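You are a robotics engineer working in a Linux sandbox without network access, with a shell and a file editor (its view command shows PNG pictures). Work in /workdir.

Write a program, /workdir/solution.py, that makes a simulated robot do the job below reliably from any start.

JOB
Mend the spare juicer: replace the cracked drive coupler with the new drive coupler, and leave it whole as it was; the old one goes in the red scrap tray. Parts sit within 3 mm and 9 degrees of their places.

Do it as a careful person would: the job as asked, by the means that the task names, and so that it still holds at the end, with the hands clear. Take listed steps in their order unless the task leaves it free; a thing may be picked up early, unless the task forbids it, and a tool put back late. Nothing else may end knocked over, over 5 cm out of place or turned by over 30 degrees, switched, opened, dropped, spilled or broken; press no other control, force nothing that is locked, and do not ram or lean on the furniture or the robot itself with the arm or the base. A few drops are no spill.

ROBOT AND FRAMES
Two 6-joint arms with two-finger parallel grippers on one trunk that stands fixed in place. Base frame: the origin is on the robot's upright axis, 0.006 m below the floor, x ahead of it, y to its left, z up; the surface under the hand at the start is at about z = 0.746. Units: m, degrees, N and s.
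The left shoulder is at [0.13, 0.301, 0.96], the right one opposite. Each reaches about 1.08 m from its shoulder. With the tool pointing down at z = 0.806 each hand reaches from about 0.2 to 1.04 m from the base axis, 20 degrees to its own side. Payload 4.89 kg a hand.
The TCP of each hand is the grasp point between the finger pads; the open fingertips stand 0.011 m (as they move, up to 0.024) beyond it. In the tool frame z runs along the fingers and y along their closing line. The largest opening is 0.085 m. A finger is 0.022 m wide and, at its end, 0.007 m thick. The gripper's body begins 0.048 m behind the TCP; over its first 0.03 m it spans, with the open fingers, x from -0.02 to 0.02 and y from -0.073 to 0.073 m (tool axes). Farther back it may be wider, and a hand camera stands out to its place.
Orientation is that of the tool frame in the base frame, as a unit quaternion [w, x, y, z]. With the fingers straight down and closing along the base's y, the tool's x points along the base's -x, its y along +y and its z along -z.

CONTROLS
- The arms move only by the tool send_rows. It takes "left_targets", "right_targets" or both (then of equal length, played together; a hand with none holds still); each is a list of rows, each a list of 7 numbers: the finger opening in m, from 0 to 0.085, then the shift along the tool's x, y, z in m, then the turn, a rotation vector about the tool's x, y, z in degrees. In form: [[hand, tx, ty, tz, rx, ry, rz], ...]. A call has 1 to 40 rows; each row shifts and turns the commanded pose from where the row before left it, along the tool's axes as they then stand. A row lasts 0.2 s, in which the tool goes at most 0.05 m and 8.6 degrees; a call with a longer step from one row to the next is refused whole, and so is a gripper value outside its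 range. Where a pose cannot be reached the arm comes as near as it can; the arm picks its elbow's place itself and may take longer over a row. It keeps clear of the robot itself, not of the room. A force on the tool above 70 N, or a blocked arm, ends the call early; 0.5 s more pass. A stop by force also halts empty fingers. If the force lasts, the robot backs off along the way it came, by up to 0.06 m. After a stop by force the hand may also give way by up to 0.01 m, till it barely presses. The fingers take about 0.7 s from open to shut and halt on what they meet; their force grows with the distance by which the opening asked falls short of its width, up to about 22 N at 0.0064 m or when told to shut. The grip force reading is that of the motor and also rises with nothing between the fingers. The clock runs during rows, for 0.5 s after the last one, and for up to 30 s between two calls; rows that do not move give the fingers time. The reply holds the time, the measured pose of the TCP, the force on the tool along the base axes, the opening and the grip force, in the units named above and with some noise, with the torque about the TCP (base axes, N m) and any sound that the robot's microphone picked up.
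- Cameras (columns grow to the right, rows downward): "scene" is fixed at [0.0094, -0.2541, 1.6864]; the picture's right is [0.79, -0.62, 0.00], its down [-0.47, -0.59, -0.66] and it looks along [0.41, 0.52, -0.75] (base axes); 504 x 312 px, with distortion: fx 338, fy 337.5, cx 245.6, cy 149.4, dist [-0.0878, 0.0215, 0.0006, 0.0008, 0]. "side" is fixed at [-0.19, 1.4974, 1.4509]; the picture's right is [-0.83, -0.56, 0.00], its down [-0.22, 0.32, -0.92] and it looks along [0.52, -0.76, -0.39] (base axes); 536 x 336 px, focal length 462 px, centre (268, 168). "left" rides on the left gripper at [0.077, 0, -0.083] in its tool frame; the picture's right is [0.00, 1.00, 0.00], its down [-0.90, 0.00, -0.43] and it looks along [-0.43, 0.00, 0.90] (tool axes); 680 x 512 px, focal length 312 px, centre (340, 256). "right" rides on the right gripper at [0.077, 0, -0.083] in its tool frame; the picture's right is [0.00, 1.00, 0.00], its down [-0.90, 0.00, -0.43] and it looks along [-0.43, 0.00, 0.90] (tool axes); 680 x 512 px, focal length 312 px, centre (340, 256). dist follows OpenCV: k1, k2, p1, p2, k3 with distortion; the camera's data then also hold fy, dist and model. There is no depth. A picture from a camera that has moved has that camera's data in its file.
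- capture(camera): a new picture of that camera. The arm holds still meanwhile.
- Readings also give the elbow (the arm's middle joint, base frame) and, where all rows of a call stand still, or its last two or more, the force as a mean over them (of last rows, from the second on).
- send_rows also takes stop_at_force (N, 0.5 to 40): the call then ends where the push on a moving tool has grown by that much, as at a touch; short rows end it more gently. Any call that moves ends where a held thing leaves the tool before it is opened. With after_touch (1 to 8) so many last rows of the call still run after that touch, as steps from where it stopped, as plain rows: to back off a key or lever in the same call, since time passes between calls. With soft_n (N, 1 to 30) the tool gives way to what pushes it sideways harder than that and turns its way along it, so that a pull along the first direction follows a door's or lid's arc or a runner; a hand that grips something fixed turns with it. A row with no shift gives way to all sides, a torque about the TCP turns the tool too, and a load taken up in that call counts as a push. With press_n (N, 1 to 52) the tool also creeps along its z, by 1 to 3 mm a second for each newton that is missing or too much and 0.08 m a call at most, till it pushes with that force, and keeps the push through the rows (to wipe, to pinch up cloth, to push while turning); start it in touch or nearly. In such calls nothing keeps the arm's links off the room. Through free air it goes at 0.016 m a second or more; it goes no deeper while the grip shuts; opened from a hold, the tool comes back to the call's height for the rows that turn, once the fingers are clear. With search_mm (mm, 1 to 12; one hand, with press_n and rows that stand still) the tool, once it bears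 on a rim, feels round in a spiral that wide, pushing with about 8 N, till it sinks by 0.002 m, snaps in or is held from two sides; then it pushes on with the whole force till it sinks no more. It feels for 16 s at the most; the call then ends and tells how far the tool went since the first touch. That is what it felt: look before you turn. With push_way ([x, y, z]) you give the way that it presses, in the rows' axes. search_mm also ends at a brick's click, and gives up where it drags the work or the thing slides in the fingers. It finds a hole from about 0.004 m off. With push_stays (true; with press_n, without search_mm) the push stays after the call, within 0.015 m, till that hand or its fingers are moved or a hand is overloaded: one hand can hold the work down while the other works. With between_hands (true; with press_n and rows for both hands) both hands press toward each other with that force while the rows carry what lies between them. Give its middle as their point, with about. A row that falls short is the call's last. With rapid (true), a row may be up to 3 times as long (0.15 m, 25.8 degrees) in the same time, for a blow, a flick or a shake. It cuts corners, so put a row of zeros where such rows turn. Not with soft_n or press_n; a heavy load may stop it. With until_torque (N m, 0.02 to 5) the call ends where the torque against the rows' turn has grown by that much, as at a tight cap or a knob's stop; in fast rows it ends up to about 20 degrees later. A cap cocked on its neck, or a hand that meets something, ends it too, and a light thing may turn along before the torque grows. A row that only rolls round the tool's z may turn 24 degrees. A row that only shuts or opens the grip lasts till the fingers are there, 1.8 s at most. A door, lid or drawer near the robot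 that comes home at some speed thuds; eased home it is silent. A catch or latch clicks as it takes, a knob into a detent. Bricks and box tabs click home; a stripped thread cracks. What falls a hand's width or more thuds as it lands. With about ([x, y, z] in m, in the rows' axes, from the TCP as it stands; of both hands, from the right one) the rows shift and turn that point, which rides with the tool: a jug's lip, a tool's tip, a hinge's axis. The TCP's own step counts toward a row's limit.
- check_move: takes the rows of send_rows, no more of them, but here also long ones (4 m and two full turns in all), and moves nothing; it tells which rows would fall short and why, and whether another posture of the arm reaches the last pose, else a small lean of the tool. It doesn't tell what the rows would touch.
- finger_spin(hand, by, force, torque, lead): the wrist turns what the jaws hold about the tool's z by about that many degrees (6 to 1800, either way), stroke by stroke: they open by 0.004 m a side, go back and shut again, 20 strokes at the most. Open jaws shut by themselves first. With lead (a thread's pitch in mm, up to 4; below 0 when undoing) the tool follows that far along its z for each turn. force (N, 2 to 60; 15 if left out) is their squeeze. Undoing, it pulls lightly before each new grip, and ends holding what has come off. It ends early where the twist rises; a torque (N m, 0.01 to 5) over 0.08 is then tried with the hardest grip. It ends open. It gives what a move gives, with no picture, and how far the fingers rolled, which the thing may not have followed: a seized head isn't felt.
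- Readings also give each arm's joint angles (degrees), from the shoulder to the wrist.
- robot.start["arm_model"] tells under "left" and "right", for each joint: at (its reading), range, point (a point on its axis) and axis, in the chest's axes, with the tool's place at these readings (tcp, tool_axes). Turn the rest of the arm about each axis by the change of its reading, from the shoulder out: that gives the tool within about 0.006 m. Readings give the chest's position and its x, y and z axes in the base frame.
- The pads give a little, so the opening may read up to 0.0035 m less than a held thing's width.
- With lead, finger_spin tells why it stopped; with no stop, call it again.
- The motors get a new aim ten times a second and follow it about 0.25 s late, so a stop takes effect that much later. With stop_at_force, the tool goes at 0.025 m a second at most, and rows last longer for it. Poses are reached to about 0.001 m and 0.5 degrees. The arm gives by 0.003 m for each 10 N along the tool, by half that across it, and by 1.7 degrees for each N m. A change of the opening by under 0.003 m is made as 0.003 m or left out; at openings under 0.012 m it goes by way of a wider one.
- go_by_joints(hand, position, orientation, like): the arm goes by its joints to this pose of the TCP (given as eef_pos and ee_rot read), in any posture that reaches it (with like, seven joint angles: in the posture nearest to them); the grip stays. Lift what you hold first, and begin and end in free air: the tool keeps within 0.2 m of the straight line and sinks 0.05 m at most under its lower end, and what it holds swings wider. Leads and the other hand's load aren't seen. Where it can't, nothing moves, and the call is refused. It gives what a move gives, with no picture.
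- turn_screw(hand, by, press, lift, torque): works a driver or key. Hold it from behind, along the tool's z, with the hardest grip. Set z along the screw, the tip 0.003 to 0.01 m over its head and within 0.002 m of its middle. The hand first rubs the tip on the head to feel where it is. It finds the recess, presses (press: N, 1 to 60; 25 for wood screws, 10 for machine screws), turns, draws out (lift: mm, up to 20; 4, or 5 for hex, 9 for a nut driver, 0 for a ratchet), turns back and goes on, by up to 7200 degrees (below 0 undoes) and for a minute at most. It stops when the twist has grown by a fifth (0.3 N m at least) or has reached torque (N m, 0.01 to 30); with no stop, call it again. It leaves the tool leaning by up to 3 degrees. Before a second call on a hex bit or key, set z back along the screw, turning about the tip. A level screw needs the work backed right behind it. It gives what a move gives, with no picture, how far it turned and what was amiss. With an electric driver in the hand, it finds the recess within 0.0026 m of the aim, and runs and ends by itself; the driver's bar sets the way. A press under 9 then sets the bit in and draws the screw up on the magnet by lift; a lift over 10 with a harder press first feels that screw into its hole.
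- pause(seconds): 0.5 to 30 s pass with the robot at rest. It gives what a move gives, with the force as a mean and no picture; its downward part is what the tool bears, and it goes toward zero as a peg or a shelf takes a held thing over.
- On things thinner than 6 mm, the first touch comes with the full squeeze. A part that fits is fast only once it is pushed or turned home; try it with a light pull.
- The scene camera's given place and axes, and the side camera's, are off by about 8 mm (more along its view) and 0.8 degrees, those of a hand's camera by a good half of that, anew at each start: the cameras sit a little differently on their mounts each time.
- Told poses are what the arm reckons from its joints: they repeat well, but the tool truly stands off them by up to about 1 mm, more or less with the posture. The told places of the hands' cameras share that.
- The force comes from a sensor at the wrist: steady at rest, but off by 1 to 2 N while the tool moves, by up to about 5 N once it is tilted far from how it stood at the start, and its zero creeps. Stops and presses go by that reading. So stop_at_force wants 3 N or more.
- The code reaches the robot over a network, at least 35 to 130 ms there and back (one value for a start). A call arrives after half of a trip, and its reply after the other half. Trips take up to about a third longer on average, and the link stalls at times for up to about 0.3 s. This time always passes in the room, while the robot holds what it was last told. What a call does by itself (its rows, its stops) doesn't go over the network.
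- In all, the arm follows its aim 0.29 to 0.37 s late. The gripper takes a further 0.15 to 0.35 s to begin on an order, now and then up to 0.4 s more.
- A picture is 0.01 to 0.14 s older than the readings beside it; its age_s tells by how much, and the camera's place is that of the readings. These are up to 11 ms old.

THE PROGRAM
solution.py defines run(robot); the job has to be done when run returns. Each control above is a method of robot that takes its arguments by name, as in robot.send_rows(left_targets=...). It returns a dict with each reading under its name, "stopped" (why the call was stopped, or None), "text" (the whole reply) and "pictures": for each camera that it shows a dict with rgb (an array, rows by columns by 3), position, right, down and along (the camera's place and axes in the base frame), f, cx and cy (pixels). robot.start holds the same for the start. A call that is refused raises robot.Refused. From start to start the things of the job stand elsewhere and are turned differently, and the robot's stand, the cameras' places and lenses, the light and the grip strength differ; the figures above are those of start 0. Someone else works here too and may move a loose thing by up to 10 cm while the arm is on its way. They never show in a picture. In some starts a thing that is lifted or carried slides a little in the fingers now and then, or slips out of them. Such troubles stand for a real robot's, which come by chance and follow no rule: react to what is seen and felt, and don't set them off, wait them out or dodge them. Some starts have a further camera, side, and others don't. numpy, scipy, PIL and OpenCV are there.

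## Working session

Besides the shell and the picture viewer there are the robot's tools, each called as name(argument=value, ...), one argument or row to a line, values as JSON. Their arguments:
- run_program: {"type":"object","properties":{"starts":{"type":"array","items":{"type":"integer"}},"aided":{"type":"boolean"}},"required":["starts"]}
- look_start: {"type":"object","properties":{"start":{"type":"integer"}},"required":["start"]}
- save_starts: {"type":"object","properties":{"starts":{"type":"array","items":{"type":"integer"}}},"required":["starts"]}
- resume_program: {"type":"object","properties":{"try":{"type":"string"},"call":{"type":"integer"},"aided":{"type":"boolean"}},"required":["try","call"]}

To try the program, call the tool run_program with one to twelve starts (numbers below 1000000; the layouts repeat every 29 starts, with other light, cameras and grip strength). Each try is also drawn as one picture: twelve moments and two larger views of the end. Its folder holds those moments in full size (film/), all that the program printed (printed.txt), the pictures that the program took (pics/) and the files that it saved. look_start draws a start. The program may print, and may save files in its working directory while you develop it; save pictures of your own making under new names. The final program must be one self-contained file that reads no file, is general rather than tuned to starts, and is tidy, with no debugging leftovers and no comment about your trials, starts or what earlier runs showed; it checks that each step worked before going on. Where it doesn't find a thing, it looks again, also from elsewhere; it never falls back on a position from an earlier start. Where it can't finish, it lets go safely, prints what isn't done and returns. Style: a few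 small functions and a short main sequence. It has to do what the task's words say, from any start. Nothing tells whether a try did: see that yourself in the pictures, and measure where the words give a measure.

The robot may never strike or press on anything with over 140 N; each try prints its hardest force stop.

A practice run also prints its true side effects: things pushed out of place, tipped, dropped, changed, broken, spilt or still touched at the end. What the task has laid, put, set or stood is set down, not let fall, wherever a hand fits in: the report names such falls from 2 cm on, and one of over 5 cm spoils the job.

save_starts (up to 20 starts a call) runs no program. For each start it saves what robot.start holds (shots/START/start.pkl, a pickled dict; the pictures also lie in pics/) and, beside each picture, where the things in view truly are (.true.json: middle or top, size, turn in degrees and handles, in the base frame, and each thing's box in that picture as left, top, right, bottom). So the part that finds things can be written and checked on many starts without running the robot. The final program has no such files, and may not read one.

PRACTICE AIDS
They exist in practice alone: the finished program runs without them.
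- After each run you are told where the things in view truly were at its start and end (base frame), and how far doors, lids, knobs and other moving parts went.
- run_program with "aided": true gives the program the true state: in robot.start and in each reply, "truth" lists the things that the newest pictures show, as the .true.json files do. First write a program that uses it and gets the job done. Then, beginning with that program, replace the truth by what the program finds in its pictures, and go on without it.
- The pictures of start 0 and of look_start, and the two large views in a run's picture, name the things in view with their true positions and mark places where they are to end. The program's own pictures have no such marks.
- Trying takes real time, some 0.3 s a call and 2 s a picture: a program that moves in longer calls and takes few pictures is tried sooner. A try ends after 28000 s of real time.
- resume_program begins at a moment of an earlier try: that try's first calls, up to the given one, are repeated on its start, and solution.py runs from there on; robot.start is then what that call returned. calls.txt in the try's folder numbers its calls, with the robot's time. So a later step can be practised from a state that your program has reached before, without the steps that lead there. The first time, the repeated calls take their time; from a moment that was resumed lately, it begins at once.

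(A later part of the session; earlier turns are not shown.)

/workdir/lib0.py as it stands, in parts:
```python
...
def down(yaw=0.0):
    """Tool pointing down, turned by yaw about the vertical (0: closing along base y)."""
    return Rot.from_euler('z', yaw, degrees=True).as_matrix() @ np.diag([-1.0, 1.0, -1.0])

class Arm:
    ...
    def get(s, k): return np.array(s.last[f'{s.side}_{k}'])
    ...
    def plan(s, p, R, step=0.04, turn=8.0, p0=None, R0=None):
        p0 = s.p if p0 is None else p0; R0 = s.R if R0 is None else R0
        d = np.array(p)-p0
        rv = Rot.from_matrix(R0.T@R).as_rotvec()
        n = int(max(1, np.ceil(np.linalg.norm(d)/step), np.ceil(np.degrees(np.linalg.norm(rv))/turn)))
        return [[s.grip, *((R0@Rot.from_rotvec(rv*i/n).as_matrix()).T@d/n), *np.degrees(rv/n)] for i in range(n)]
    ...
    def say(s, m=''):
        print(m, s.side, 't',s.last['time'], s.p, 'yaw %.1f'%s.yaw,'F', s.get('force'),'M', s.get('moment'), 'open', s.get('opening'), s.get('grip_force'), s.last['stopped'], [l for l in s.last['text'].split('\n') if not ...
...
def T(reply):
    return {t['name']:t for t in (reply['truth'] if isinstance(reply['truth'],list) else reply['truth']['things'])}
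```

View /workdir/pics/m.png

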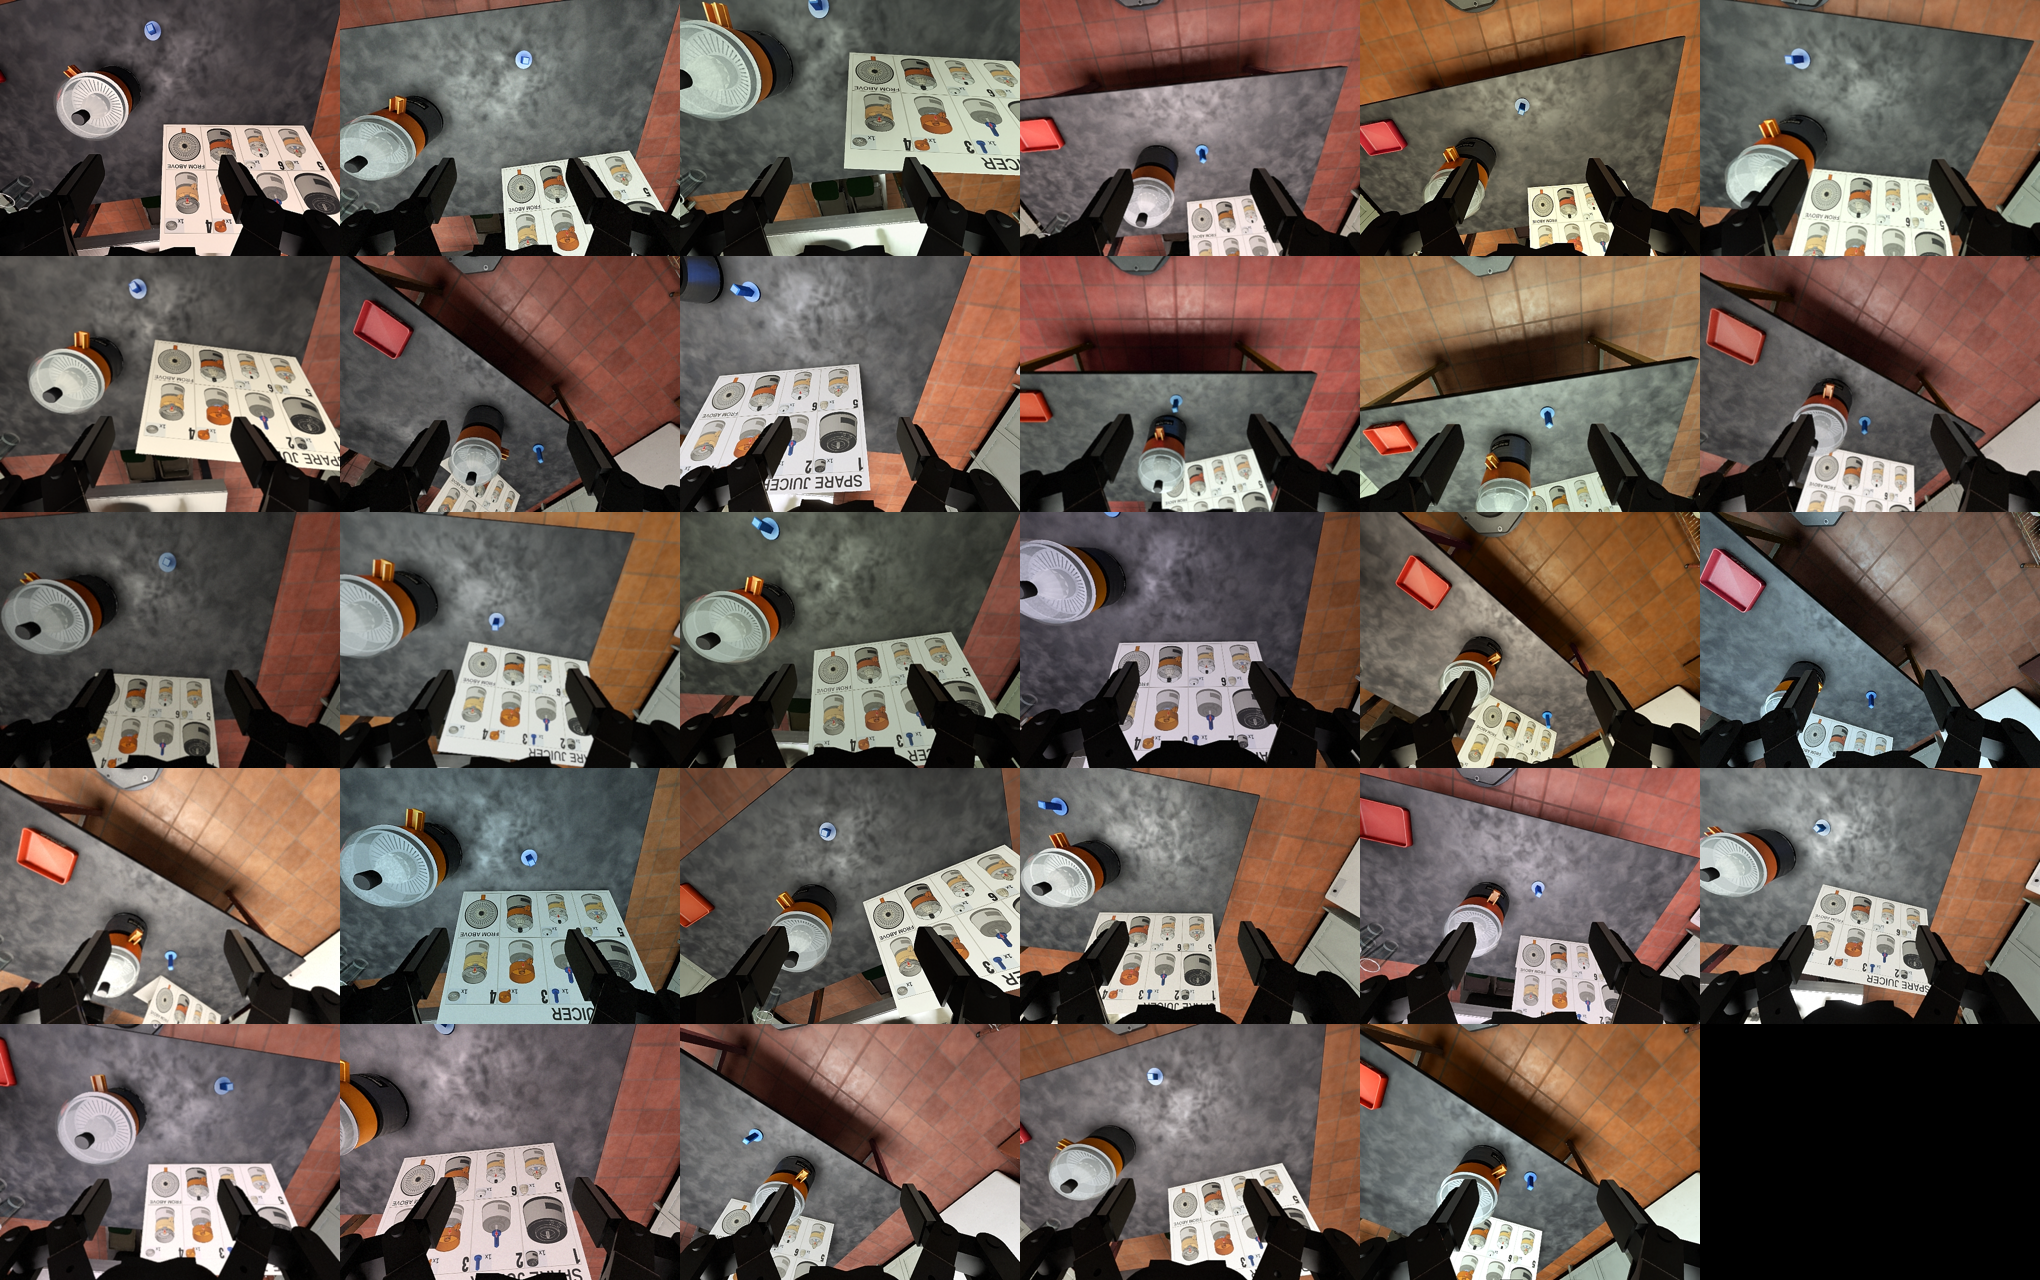

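```bash
cd /workdir && cat lib0.py > solution.py; cat >> solution.py <<'E'
def lean(yaw,ln): return Rot.from_euler('z',yaw,degrees=True).as_matrix()@Rot.from_euler('y',-ln,degrees=True).as_matrix()@np.diag([-1.,1,-1])
def run(robot):
    L=Arm(robot,'left'); Rr=Arm(robot,'right'); log=[]; TT=T(robot.start)
    def go(A,p,R):
        rows=A.plan(p,R)+[[A.grip,0,0,0,0,0,0]]*2
        A.rows(rows)
        e=np.linalg.norm(A.p-p)
        if e>0.003 or A.last['stopped']: A.say('short %.3f'%e)
    def pic(tag):
        P=L.pic(); TT.update(T(L.cap)); log.append(dict(tag=tag,pic=P,p=L.p,R=L.R,truth=dict(TT),opening=float(L.get('opening'))))
    go(Rr,[0.36,-0.62,1.2],down(-30))
    for x,y,l in [(0.42,0.40,0),(0.75,0.40,10),(0.66,0.0,10),(0.42,0.0,0)]:
        go(L,[x,y,1.21],lean(0,l)); pic('survey')
    t=TT['spare juicer']; J=np.array(t['centre']); J[2]=1.02
    az=np.degrees(np.arctan2(J[1]-0.42,J[0]-0.06))
    for dy,l in [(0,0),(0,30),(110,0),(-110,0)]:
        R=lean(az+dy,l)
        go(L,J-(0.05*np.array([np.cos(np.radians(az)),np.sin(np.radians(az)),0]) if l else 0),R); pic('cal')
    pickle.dump(log,open('log.pkl','wb'))
E
```

```text
(no output)
```

run_program(
  starts=[0,7,8,10,16,17,19,21],
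  aided=true,
)

```text
start 0: the program ran to its end; ended at 29 s after 17 calls; force stops 0; side effects: none; picture: runs/007_start0/film.png
truly, at the start (base frame, m): spare juicer middle [0.472, 0.342, 0.804], turned -49.0 degrees; new drive coupler middle [0.322, 0.452, 0.778], turned 20.0 degrees; juicer bowl middle [0.461, 0.332, 0.867], turned -49.0 degrees; pulp strainer middle [0.472, 0.342, 0.895], turned -49.0 degrees; reamer cone middle [0.472, 0.342, 0.911], turned -49.0 degrees; juicer cover middle [0.472, 0.342, 0.933], turned -49.0 degrees; scrap tray top [0.404, -0.042, 0.751], turned -79.0 degrees; red scrap tray middle [0.404, -0.042, 0.762], turned -79.0 degrees; spare juicer leaflet middle [0.684, 0.702, 0.89], turned -90.0 degrees
truly, at the end (base frame, m): spare juicer middle [0.472, 0.342, 0.804], turned -49.0 degrees; new drive coupler middle [0.322, 0.452, 0.778], turned 20.0 degrees; juicer bowl middle [0.461, 0.332, 0.867], turned -49.0 degrees; pulp strainer middle [0.472, 0.342, 0.895], turned -49.0 degrees; reamer cone middle [0.472, 0.342, 0.911], turned -49.0 degrees; juicer cover middle [0.472, 0.342, 0.933], turned -49.0 degrees; scrap tray top [0.404, -0.042, 0.751], turned -79.0 degrees

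start 7: the program ran to its end; ended at 29 s after 17 calls; force stops 0; side effects: none; picture: runs/007_start7/film.png
truly, at the start (base frame, m): spare juicer middle [0.823, 0.129, 0.806], turned 152.0 degrees; new drive coupler middle [0.962, 0.345, 0.779], turned 124.0 degrees; juicer bowl middle [0.83, 0.143, 0.875], turned 152.0 degrees; pulp strainer middle [0.823, 0.129, 0.905], turned 152.0 degrees; reamer cone middle [0.823, 0.129, 0.922], turned 152.0 degrees; juicer cover middle [0.823, 0.129, 0.945], turned 152.0 degrees; scrap tray top [0.492, -0.134, 0.749], turned -129.0 degrees; red scrap tray middle [0.492, -0.134, 0.759], turned -129.0 degrees
truly, at the end (base frame, m): spare juicer middle [0.823, 0.129, 0.806], turned 152.0 degrees; new drive coupler middle [0.962, 0.345, 0.779], turned 124.0 degrees; juicer bowl middle [0.83, 0.143, 0.875], turned 152.0 degrees; pulp strainer middle [0.823, 0.129, 0.905], turned 152.0 degrees; reamer cone middle [0.823, 0.129, 0.922], turned 152.0 degrees; juicer cover middle [0.823, 0.129, 0.945], turned 152.0 degrees; scrap tray top [0.492, -0.134, 0.749], turned -129.0 degrees; spare juicer leaflet middle [1.177, 0.09, 0.872], turned -146.0 degrees

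start 8: the program ran to its end; ended at 28 s after 17 calls; force stops 0; side effects: none; picture: runs/007_start8/film.png
truly, at the start (base frame, m): spare juicer middle [0.397, 0.191, 0.802], turned -93.0 degrees; new drive coupler middle [0.443, 0.318, 0.776], turned -134.0 degrees; juicer bowl middle [0.382, 0.191, 0.867], turned -93.0 degrees; pulp strainer middle [0.397, 0.191, 0.896], turned -93.0 degrees; reamer cone middle [0.397, 0.191, 0.912], turned -93.0 degrees; juicer cover middle [0.397, 0.191, 0.934], turned -93.0 degrees; scrap tray top [0.313, -0.127, 0.748], turned -96.0 degrees; spare juicer leaflet middle [0.742, 0.381, 0.879], turned -85.0 degrees; red scrap tray middle [0.313, -0.127, 0.759], turned -96.0 degrees
truly, at the end (base frame, m): spare juicer middle [0.397, 0.191, 0.802], turned -93.0 degrees; new drive coupler middle [0.443, 0.318, 0.776], turned -134.0 degrees; juicer bowl middle [0.382, 0.191, 0.867], turned -93.0 degrees; pulp strainer middle [0.397, 0.191, 0.896], turned -93.0 degrees; reamer cone middle [0.397, 0.191, 0.912], turned -93.0 degrees; juicer cover middle [0.397, 0.191, 0.934], turned -93.0 degrees; scrap tray top [0.313, -0.127, 0.748], turned -96.0 degrees; red scrap tray middle [0.313, -0.127, 0.759], turned -96.0 degrees; spare juicer leaflet middle [0.742, 0.381, 0.879], turned -85.0 degrees

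start 10: the program ran to its end; ended at 28 s after 17 calls; force stops 0; side effects: none; picture: runs/007_start10/film.png
truly, at the start (base frame, m): spare juicer middle [0.874, 0.195, 0.802], turned -64.0 degrees; new drive coupler middle [0.715, 0.318, 0.775], turned 49.0 degrees; juicer bowl middle [0.86, 0.188, 0.87], turned -64.0 degrees; pulp strainer middle [0.874, 0.195, 0.9], turned -64.0 degrees; reamer cone middle [0.874, 0.195, 0.917], turned -64.0 degrees; juicer cover middle [0.874, 0.195, 0.94], turned -64.0 degrees; scrap tray top [0.808, -0.201, 0.745], turned -80.0 degrees; red scrap tray middle [0.808, -0.201, 0.757], turned -80.0 degrees
truly, at the end (base frame, m): spare juicer middle [0.874, 0.195, 0.802], turned -64.0 degrees; new drive coupler middle [0.715, 0.318, 0.775], turned 49.0 degrees; juicer bowl middle [0.86, 0.188, 0.87], turned -64.0 degrees; pulp strainer middle [0.874, 0.195, 0.9], turned -64.0 degrees; reamer cone middle [0.874, 0.195, 0.917], turned -64.0 degrees; juicer cover middle [0.874, 0.195, 0.94], turned -64.0 degrees; scrap tray top [0.808, -0.201, 0.745], turned -80.0 degrees; spare juicer leaflet middle [1.131, 0.443, 0.867], turned -68.0 degrees

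start 16: the program ran to its end; ended at 28 s after 17 calls; force stops 0; side effects: none; picture: runs/007_start16/film.png
truly, at the start (base frame, m): spare juicer middle [0.724, 0.07, 0.796], turned -146.0 degrees; new drive coupler middle [1.057, 0.328, 0.769], turned -5.0 degrees; juicer bowl middle [0.715, 0.083, 0.864], turned -146.0 degrees; pulp strainer middle [0.724, 0.07, 0.894], turned -146.0 degrees; reamer cone middle [0.724, 0.07, 0.91], turned -146.0 degrees; juicer cover middle [0.724, 0.07, 0.933], turned -146.0 degrees; scrap tray top [0.471, -0.071, 0.739], turned -134.0 degrees; red scrap tray middle [0.471, -0.071, 0.751], turned -134.0 degrees; juice glass middle [0.695, -0.43, 0.784], turned -134.0 degrees
truly, at the end (base frame, m): spare juicer middle [0.724, 0.07, 0.796], turned -146.0 degrees; new drive coupler middle [1.057, 0.328, 0.769], turned -5.0 degrees; juicer bowl middle [0.715, 0.083, 0.864], turned -146.0 degrees; pulp strainer middle [0.724, 0.07, 0.894], turned -146.0 degrees; reamer cone middle [0.724, 0.07, 0.91], turned -146.0 degrees; juicer cover middle [0.724, 0.07, 0.933], turned -146.0 degrees; scrap tray top [0.471, -0.071, 0.739], turned -134.0 degrees; red scrap tray middle [0.471, -0.071, 0.751], turned -134.0 degrees

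start 17: the program ran to its end; ended at 28 s after 17 calls; force stops 0; side effects: none; picture: runs/007_start17/film.png
truly, at the start (base frame, m): spare juicer middle [0.824, 0.077, 0.797], turned -154.0 degrees; new drive coupler middle [0.92, 0.319, 0.772], turned -42.0 degrees; juicer bowl middle [0.817, 0.09, 0.86], turned -154.0 degrees; pulp strainer middle [0.824, 0.077, 0.887], turned -154.0 degrees; reamer cone middle [0.824, 0.077, 0.903], turned -154.0 degrees; juicer cover middle [0.824, 0.077, 0.924], turned -154.0 degrees; scrap tray top [0.489, -0.06, 0.744], turned -134.0 degrees; juice glass middle [0.711, -0.421, 0.794], turned -134.0 degrees; red scrap tray middle [0.489, -0.06, 0.755], turned -134.0 degrees
truly, at the end (base frame, m): spare juicer middle [0.824, 0.077, 0.797], turned -154.0 degrees; new drive coupler middle [0.92, 0.319, 0.772], turned -42.0 degrees; juicer bowl middle [0.817, 0.09, 0.86], turned -154.0 degrees; pulp strainer middle [0.824, 0.077, 0.887], turned -154.0 degrees; reamer cone middle [0.824, 0.077, 0.903], turned -154.0 degrees; juicer cover middle [0.824, 0.077, 0.924], turned -154.0 degrees; scrap tray top [0.489, -0.06, 0.744], turned -134.0 degrees; spare juicer leaflet middle [1.189, 0.196, 0.871], turned -116.0 degrees

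start 19: the program ran to its end; ended at 26 s after 17 calls; force stops 0; side effects: none; picture: runs/007_start19/film.png
truly, at the start (base frame, m): spare juicer middle [0.535, 0.198, 0.81], turned -109.0 degrees; new drive coupler middle [0.546, 0.464, 0.782], turned 30.0 degrees; juicer bowl middle [0.52, 0.204, 0.88], turned -109.0 degrees; pulp strainer middle [0.535, 0.198, 0.91], turned -109.0 degrees; reamer cone middle [0.535, 0.198, 0.928], turned -109.0 degrees; juicer cover middle [0.535, 0.198, 0.952], turned -109.0 degrees; scrap tray top [0.485, -0.195, 0.751], turned -82.0 degrees; spare juicer leaflet middle [0.752, 0.494, 0.89], turned -89.0 degrees; red scrap tray middle [0.485, -0.195, 0.762], turned -82.0 degrees
truly, at the end (base frame, m): spare juicer middle [0.535, 0.198, 0.81], turned -109.0 degrees; new drive coupler middle [0.546, 0.464, 0.782], turned 30.0 degrees; juicer bowl middle [0.52, 0.204, 0.88], turned -109.0 degrees; pulp strainer middle [0.535, 0.198, 0.91], turned -109.0 degrees; reamer cone middle [0.535, 0.198, 0.928], turned -109.0 degrees; juicer cover middle [0.535, 0.198, 0.952], turned -109.0 degrees; scrap tray top [0.485, -0.195, 0.751], turned -82.0 degrees; spare juicer leaflet middle [0.752, 0.494, 0.89], turned -89.0 degrees

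start 21: the program ran to its end; ended at 27 s after 17 calls; force stops 0; side effects: none; picture: runs/007_start21/film.png
truly, at the start (base frame, m): spare juicer middle [0.615, 0.228, 0.796], turned -80.0 degrees; new drive coupler middle [0.453, 0.16, 0.77], turned 73.0 degrees; juicer bowl middle [0.6, 0.225, 0.863], turned -80.0 degrees; pulp strainer middle [0.615, 0.228, 0.892], turned -80.0 degrees; reamer cone middle [0.615, 0.228, 0.909], turned -80.0 degrees; juicer cover middle [0.615, 0.228, 0.932], turned -80.0 degrees; scrap tray top [0.379, -0.234, 0.741], turned -99.0 degrees; red scrap tray middle [0.379, -0.234, 0.752], turned -99.0 degrees
truly, at the end (base frame, m): spare juicer middle [0.615, 0.228, 0.796], turned -80.0 degrees; new drive coupler middle [0.453, 0.16, 0.77], turned 73.0 degrees; juicer bowl middle [0.6, 0.225, 0.863], turned -80.0 degrees; pulp strainer middle [0.615, 0.228, 0.892], turned -80.0 degrees; reamer cone middle [0.615, 0.228, 0.909], turned -80.0 degrees; juicer cover middle [0.615, 0.228, 0.932], turned -80.0 degrees; scrap tray top [0.379, -0.234, 0.741], turned -99.0 degrees; spare juicer leaflet middle [0.909, 0.398, 0.873], turned -91.0 degrees
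```

```bash
cd /workdir && cat > t1.py <<'E'
import pickle,numpy as np,cv2,glob
def proj(P,X):
    c=(X-P['position'])@np.array([P['right'],P['down'],P['along']]).T
    z=np.maximum(c[...,2],1e-3)
    return np.stack([P['cx']+P['f']*c[...,0]/z,P['cy']+P['f']*c[...,1]/z],-1)
out=[]
for s in [0,10,16,17]:
    log=pickle.load(open(f'runs/007_start{s}/log.pkl','rb'))
    out.append(np.hstack([cv2.resize(e['pic']['rgb'],(340,256),interpolation=cv2.INTER_AREA) for e in log[:4]]+[e['pic']['rgb'][100:356,190:490] for e in log[4:6]]))
cv2.imwrite('pics/m.png',np.vstack(out)[...,::-1])
from scipy.spatial.transform import Rotation as Rot
for e in log:
    P=e['pic'];C=np.array([P['right'],P['down'],P['along']]).T
    print(np.round(e['R'].T@(P['position']-e['p']),4),np.round(e['R'].T@C,4).T.ravel())
E
python3 t1.py
```

```text
[ 0.0763 -0.0007 -0.0823] [ 6.000e-04  1.000e+00  1.400e-03 -9.022e-01  1.000e-03 -4.313e-01
 -4.313e-01 -1.000e-03  9.022e-01]
[ 0.0766 -0.0004 -0.0819] [-1.000e-04  1.000e+00  2.000e-04 -9.018e-01 -2.000e-04 -4.321e-01
 -4.321e-01 -3.000e-04  9.018e-01]
[ 0.0764 -0.0009 -0.0822] [ 0.001   1.      0.0017 -0.9021  0.0017 -0.4313 -0.4313 -0.001   0.9021]
[ 0.0762 -0.0008 -0.0824] [ 6.000e-04  1.000e+00  3.000e-04 -9.021e-01  8.000e-04 -4.315e-01
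 -4.315e-01  0.000e+00  9.021e-01]
[ 0.0762 -0.0013 -0.0823] [ 1.600e-03  1.000e+00 -5.000e-04 -9.020e-01  1.200e-03 -4.317e-01
 -4.316e-01  1.200e-03  9.020e-01]
[ 0.0763 -0.001  -0.0819] [ 7.000e-04  1.000e+00 -5.000e-04 -9.016e-01  5.000e-04 -4.327e-01
 -4.327e-01  8.000e-04  9.015e-01]
[ 0.0764 -0.0006 -0.0821] [ 6.000e-04  1.000e+00  2.200e-03 -9.037e-01  1.400e-03 -4.283e-01
 -4.283e-01 -1.700e-03  9.036e-01]
[ 0.0765 -0.0008 -0.0821] [-6.000e-04  1.000e+00 -1.100e-03 -9.030e-01 -9.000e-04 -4.296e-01
 -4.296e-01  7.000e-04  9.030e-01]
```

View /workdir/pics/m.png

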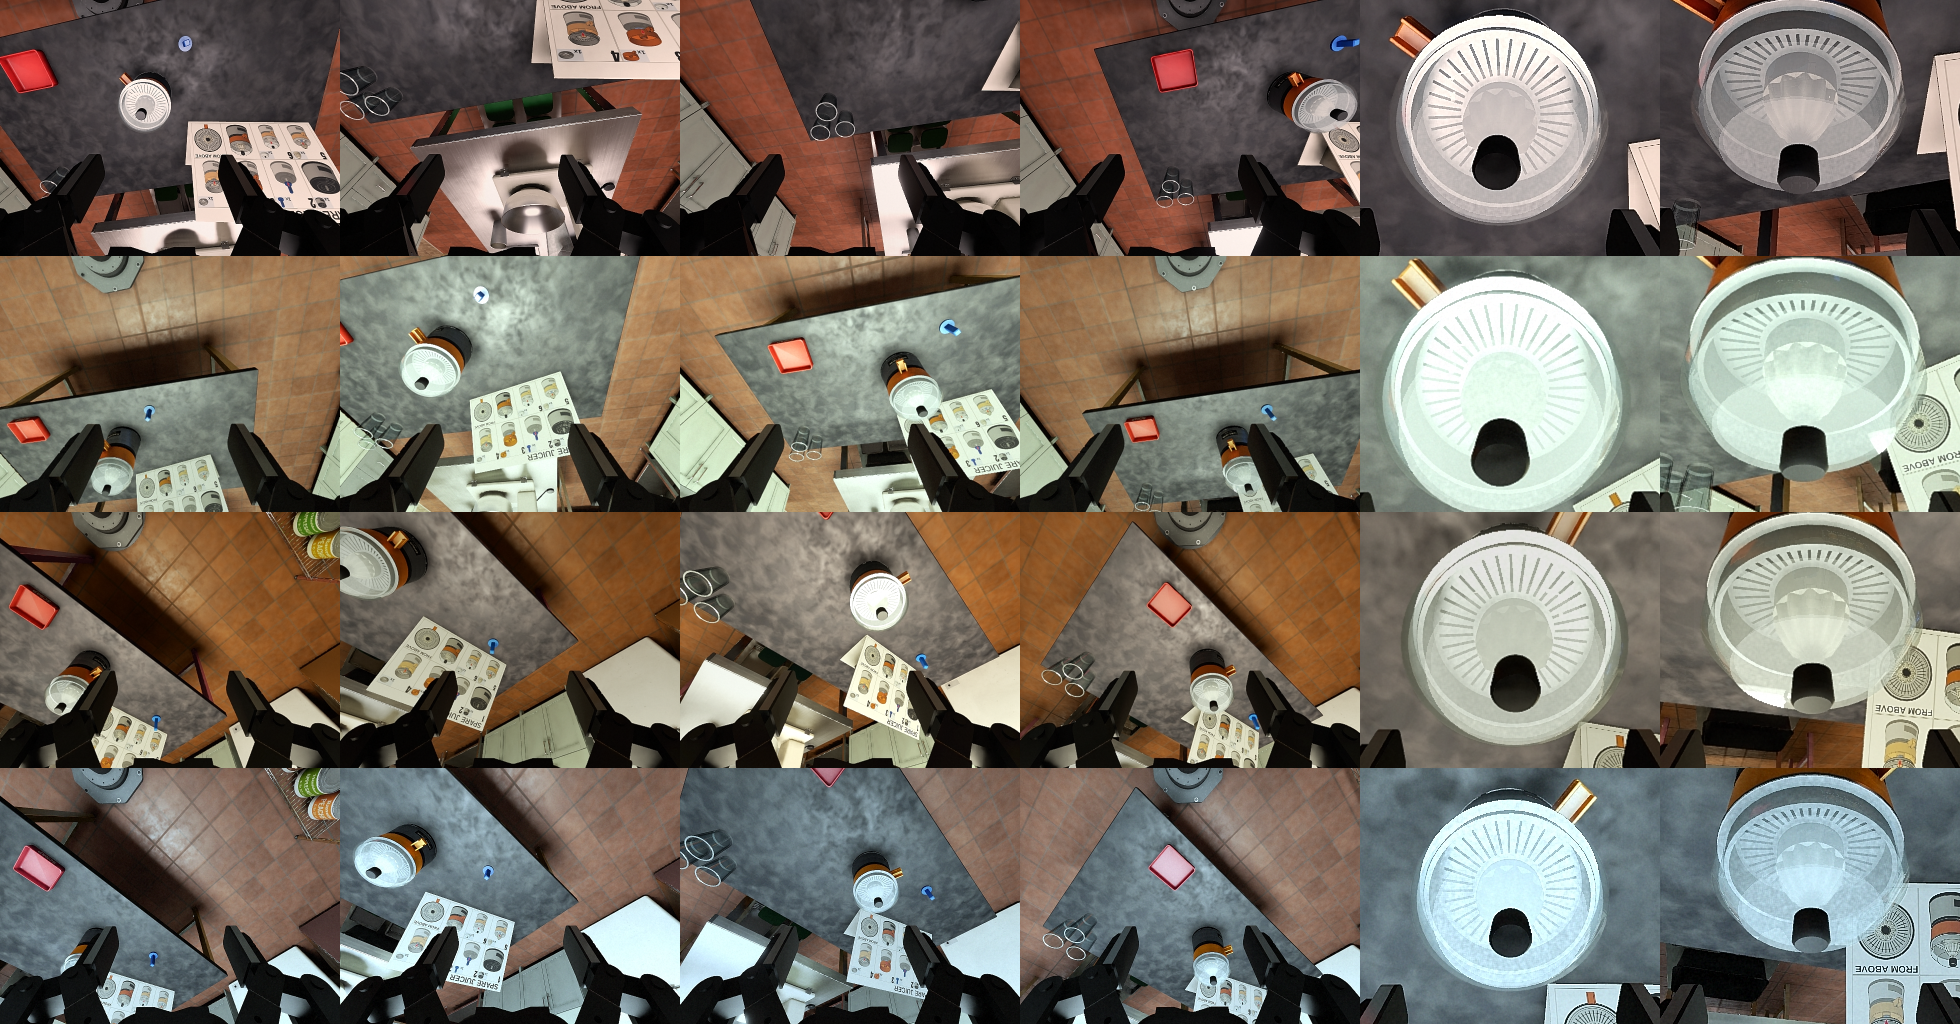

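```bash
cd /workdir && cat > t2.py <<'E'
import pickle,numpy as np,cv2,glob,itertools,time,json
from scipy.spatial.transform import Rotation as Rot
from scipy.optimize import least_squares
np.set_printoptions(precision=2,suppress=True,linewidth=200)
def cam(P,m):
    C=np.array([P['right'],P['down'],P['along']]).T
    return np.array(P['position'])+C@m[:3], C@Rot.from_rotvec(m[3:6]).as_matrix()
def rays(P,uv,m):
    o,C=cam(P,m); f=P['f']*(1+(m[6] if len(m)>6 else 0))
    d=np.c_[(uv[:,0]+.5-P['cx'])/f,(uv[:,1]+.5-P['cy'])/f,np.ones(len(uv))]@C.T
    return o,d/np.linalg.norm(d,axis=1)[:,None]
def matches(pics):
    sift=cv2.SIFT_create(1500,contrastThreshold=0.015,enable_precise_upscale=True)
    F=[]
    for P in pics:
        mask=np.full(P['rgb'].shape[:2],255,np.uint8); mask[300:]=0; mask[300:480,225:425]=255
        F.append(sift.detectAndCompute(cv2.cvtColor(P['rgb'],cv2.COLOR_RGB2GRAY),mask))
    out=[]
    for i,j in itertools.combinations(range(len(pics)),2):
        mm=[a for a,b in cv2.BFMatcher().knnMatch(F[i][1],F[j][1],k=2) if a.distance<0.75*b.distance]
        if len(mm)>5: out.append((i,j,np.array([F[i][0][a.queryIdx].pt for a in mm]),np.array([F[j][0][a.trainIdx].pt for a in mm])))
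    return out
def tri(pics,M,m):
    res=[];X=[]
    for i,j,a,b in M:
        o1,d1=rays(pics[i],a,m);o2,d2=rays(pics[j],b,m)
        n=np.cross(d1,d2);nn=np.linalg.norm(n,axis=1); B=o2-o1
        t1=np.sum(np.cross(B,d2)*n,1)/nn**2;t2=np.sum(np.cross(B,d1)*n,1)/nn**2
        res.append(312*(n@B)/np.sqrt((np.cross(B,d1)**2).sum(1)+(np.cross(B,d2)**2).sum(1))); X.append(o1+t1[:,None]*d1)
    return np.concatenate(res),np.concatenate(X)
def calib(pics,n=6):
    M=matches(pics); m=np.zeros(n)
    for sc in (3,1,0.5):
        r=least_squares(lambda m:tri(pics,M,m)[0],m,loss='cauchy',f_scale=sc,x_scale=0.005); m=r.x
    e,X=tri(pics,M,m); ok=abs(e)<1
    z=X[ok,2]; z=z[abs(z-0.74)<0.03]
    return m,ok.sum(),len(e),np.median(abs(e[ok])),np.median(z),len(z)
if __name__=='__main__':
  for s in [0,7,8,10,16,17,19,21]:
    log=pickle.load(open(f'runs/007_start{s}/log.pkl','rb'))
    for sel,n in ((slice(0,8),6),(slice(4,8),6),(slice(0,8),7)):
        t=time.time();m,a,b,e,z,nz=calib([e['pic'] for e in log[sel]],n)
        print(s,m[:3]*1000,np.degrees(m[3:6]),m[6:]*100,a,b,'%.2f dz %.1f'%(e,1000*(z-log[0]['truth']['spare juicer']['foot_top_z'][0])),nz,'%.1fs'%(time.time()-t))
E
python3 t2.py
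```

```text
0 [6.89 1.69 2.33] [-0.31  0.05 -0.22] [] 175 699 0.16 dz 0.2 92 1.1s
0 [6.84 1.71 0.58] [-0.28  0.09 -0.3 ] [] 51 277 0.20 dz -1.7 20 0.4s
0 [-1.53e+07  4.28e+07 -4.18e+08] [  5.02   3.81 -34.92] [78470447.88] 699 699 0.00 dz -9.2 17 49.1s
7 [ 2.23 -3.82  6.71] [-0.03 -0.17 -0.31] [] 315 1054 0.22 dz -0.9 128 1.0s
7 [   96.86  -138.06 -1106.11] [-1.44 -3.59  4.56] [] 31 306 0.32 dz nan 0 0.5s
7 [-1.94e+08 -2.26e+08 -3.01e+08] [-36.17  26.4   -8.57] [72905660.54] 1054 1054 0.00 dz 5.2 4 34.6s
8 [ 6.46 -5.47 -6.74] [-0.4 -0.6 -0.3] [] 383 1322 0.17 dz -0.8 205 1.4s
8 [10.44 -6.3  -4.39] [-0.89 -1.15 -0.46] [] 51 398 0.35 dz 10.1 31 0.4s
8 [ 6.4  -5.16 -7.73] [-0.36 -0.58 -0.31] [0.26] 380 1322 0.17 dz -1.0 204 1.5s
10 [ 3.89 -5.04 11.27] [ 0.19 -0.05  0.12] [] 378 1013 0.18 dz 0.8 220 1.3s
10 [ 3.73 -9.35 42.42] [ 0.28 -0.08  0.12] [] 48 316 0.16 dz 7.8 15 0.4s
10 [ 3.89 -5.16 11.08] [ 0.18 -0.05  0.12] [0.06] 378 1013 0.18 dz 0.7 220 1.5s
16 [-1.15 -2.48 -0.1 ] [ 0.02 -0.12  0.26] [] 624 1337 0.32 dz -2.6 409 1.1s
16 [  -0.95   25.76 -140.47] [ 0.18 -0.25  0.34] [] 81 330 0.22 dz -10.0 2 0.4s
16 [-1.23 -2.07 -5.61] [-0.12 -0.11  0.26] [0.91] 620 1337 0.31 dz -0.6 410 1.3s
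17 [-0.48 -2.04 -7.78] [-0.07  0.12  0.39] [] 385 980 0.22 dz 1.0 210 1.1s
17 [ -5.64   3.62 -40.54] [0.18 0.75 0.41] [] 57 206 0.29 dz -17.7 33 0.3s
17 [-0.5  -2.06 -8.12] [-0.08  0.12  0.39] [0.07] 386 980 0.22 dz 1.1 211 1.4s
19 [ 2.4  -1.85  2.96] [-0.04  0.03 -0.62] [] 264 941 0.25 dz 0.8 133 1.1s
19 [   4.63   71.75 -474.04] [ 0.23  0.   -0.64] [] 40 295 0.11 dz -30.2 5 0.4s
19 [ 2.41 -2.11  1.76] [-0.06  0.02 -0.62] [0.36] 265 941 0.24 dz -0.0 134 2.4s
21 [ 6.62  0.24 -0.58] [-0.29 -0.28  0.17] [] 371 1184 0.22 dz -2.4 200 1.1s
21 [ 6.54  6.9  38.01] [-0.46 -0.99  1.41] [] 65 340 0.22 dz 31.0 3 0.5s
21 [ 6.67 -0.11 -1.57] [-0.33 -0.29  0.16] [0.27] 373 1184 0.22 dz -2.4 202 1.8s
numpy/_core/fromnumeric.py:3860: RuntimeWarning: Mean of empty slice.
  return _methods._mean(a, axis=axis, dtype=dtype,
numpy/_core/_methods.py:144: RuntimeWarning: invalid value encountered in scalar divide
  ret = ret.dtype.type(ret / rcount)
```

```bash
cd /workdir && cat > t3.py <<'E'
import pickle,numpy as np,cv2,glob
from scipy import ndimage as ndi
def proj(P,X):
    c=(X-P['position'])@np.array([P['right'],P['down'],P['along']]).T
    z=np.maximum(c[...,2],1e-3)
    return np.stack([P['cx']+P['f']*c[...,0]/z,P['cy']+P['f']*c[...,1]/z],-1).astype(np.float32)
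CELL=0.005
GX,GY=np.meshgrid(np.arange(0.1,1.25,CELL),np.arange(-0.6,1.1,CELL),indexing='ij')
def table_map(pics,J,z):
    X=np.dstack([GX,GY,np.full(GX.shape,z)])
    ring=abs(np.hypot(GX-J[0],GY-J[1])-0.13)<0.03
    cols=[];seen=[];busy=[]
    for P in pics:
        uv=proj(P,X); lg=np.log(cv2.GaussianBlur(P['rgb'].astype(np.float32),(0,0),1.2)+12)
        g=np.hypot(cv2.Sobel(lg,-1,1,0),cv2.Sobel(lg,-1,0,1)).max(2)/8
        ok=np.ones(g.shape,np.float32); ok[290:]=0; ok[290:470,240:420]=1
        cols.append(cv2.remap(lg,uv,None,cv2.INTER_LINEAR)); seen.append(cv2.remap(ok,uv,None,cv2.INTER_LINEAR)>0.99); busy.append(cv2.remap(cv2.dilate(g,np.ones((3,3))),uv,None,cv2.INTER_LINEAR))
    cols,seen,busy=map(np.array,(cols,seen,busy))
    chroma=cols-cols.mean(-1,keepdims=True)
    grey=np.median(chroma[seen&ring],0)
    off=np.linalg.norm(chroma-grey,axis=-1)
    like=seen&(off<0.13)&(busy<0.06)
    # per view: keep the big patches only
    bare=np.zeros(GX.shape,bool)
    for l in like: bare|=ndi.binary_opening(l,iterations=3)
    lab,n=ndi.label(bare); k=np.bincount(lab[ring&bare]).argmax()
    return lab==k,bare,cols,seen
if __name__=='__main__':
  out=[]
  for s in [0,7,8,10,16,17,19,21]:
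    log=pickle.load(open(f'runs/007_start{s}/log.pkl','rb')); t=log[0]['truth']['spare juicer']
    m,bare,cols,seen=table_map([e['pic'] for e in log[:4]],t['centre'],t['foot_top_z'][0])
    im=(np.exp((cols*seen[...,None]).sum(0)/np.maximum(seen.sum(0),1)[...,None])-12).clip(0,255)
    im2=im.copy(); im2[bare]=(0,0,200); im2[m]=(0,160,0)
    out.append(np.vstack([im,im2]))
  cv2.imwrite('pics/m.png',np.vstack([np.hstack(out[:4]),np.hstack(out[4:])])[...,::-1])
E
python3 t3.py
```

```text
[ WARN:0@1.156] global loadsave.cpp:1063 imwrite_ Unsupported depth image for selected encoder is fallbacked to CV_8U.
```

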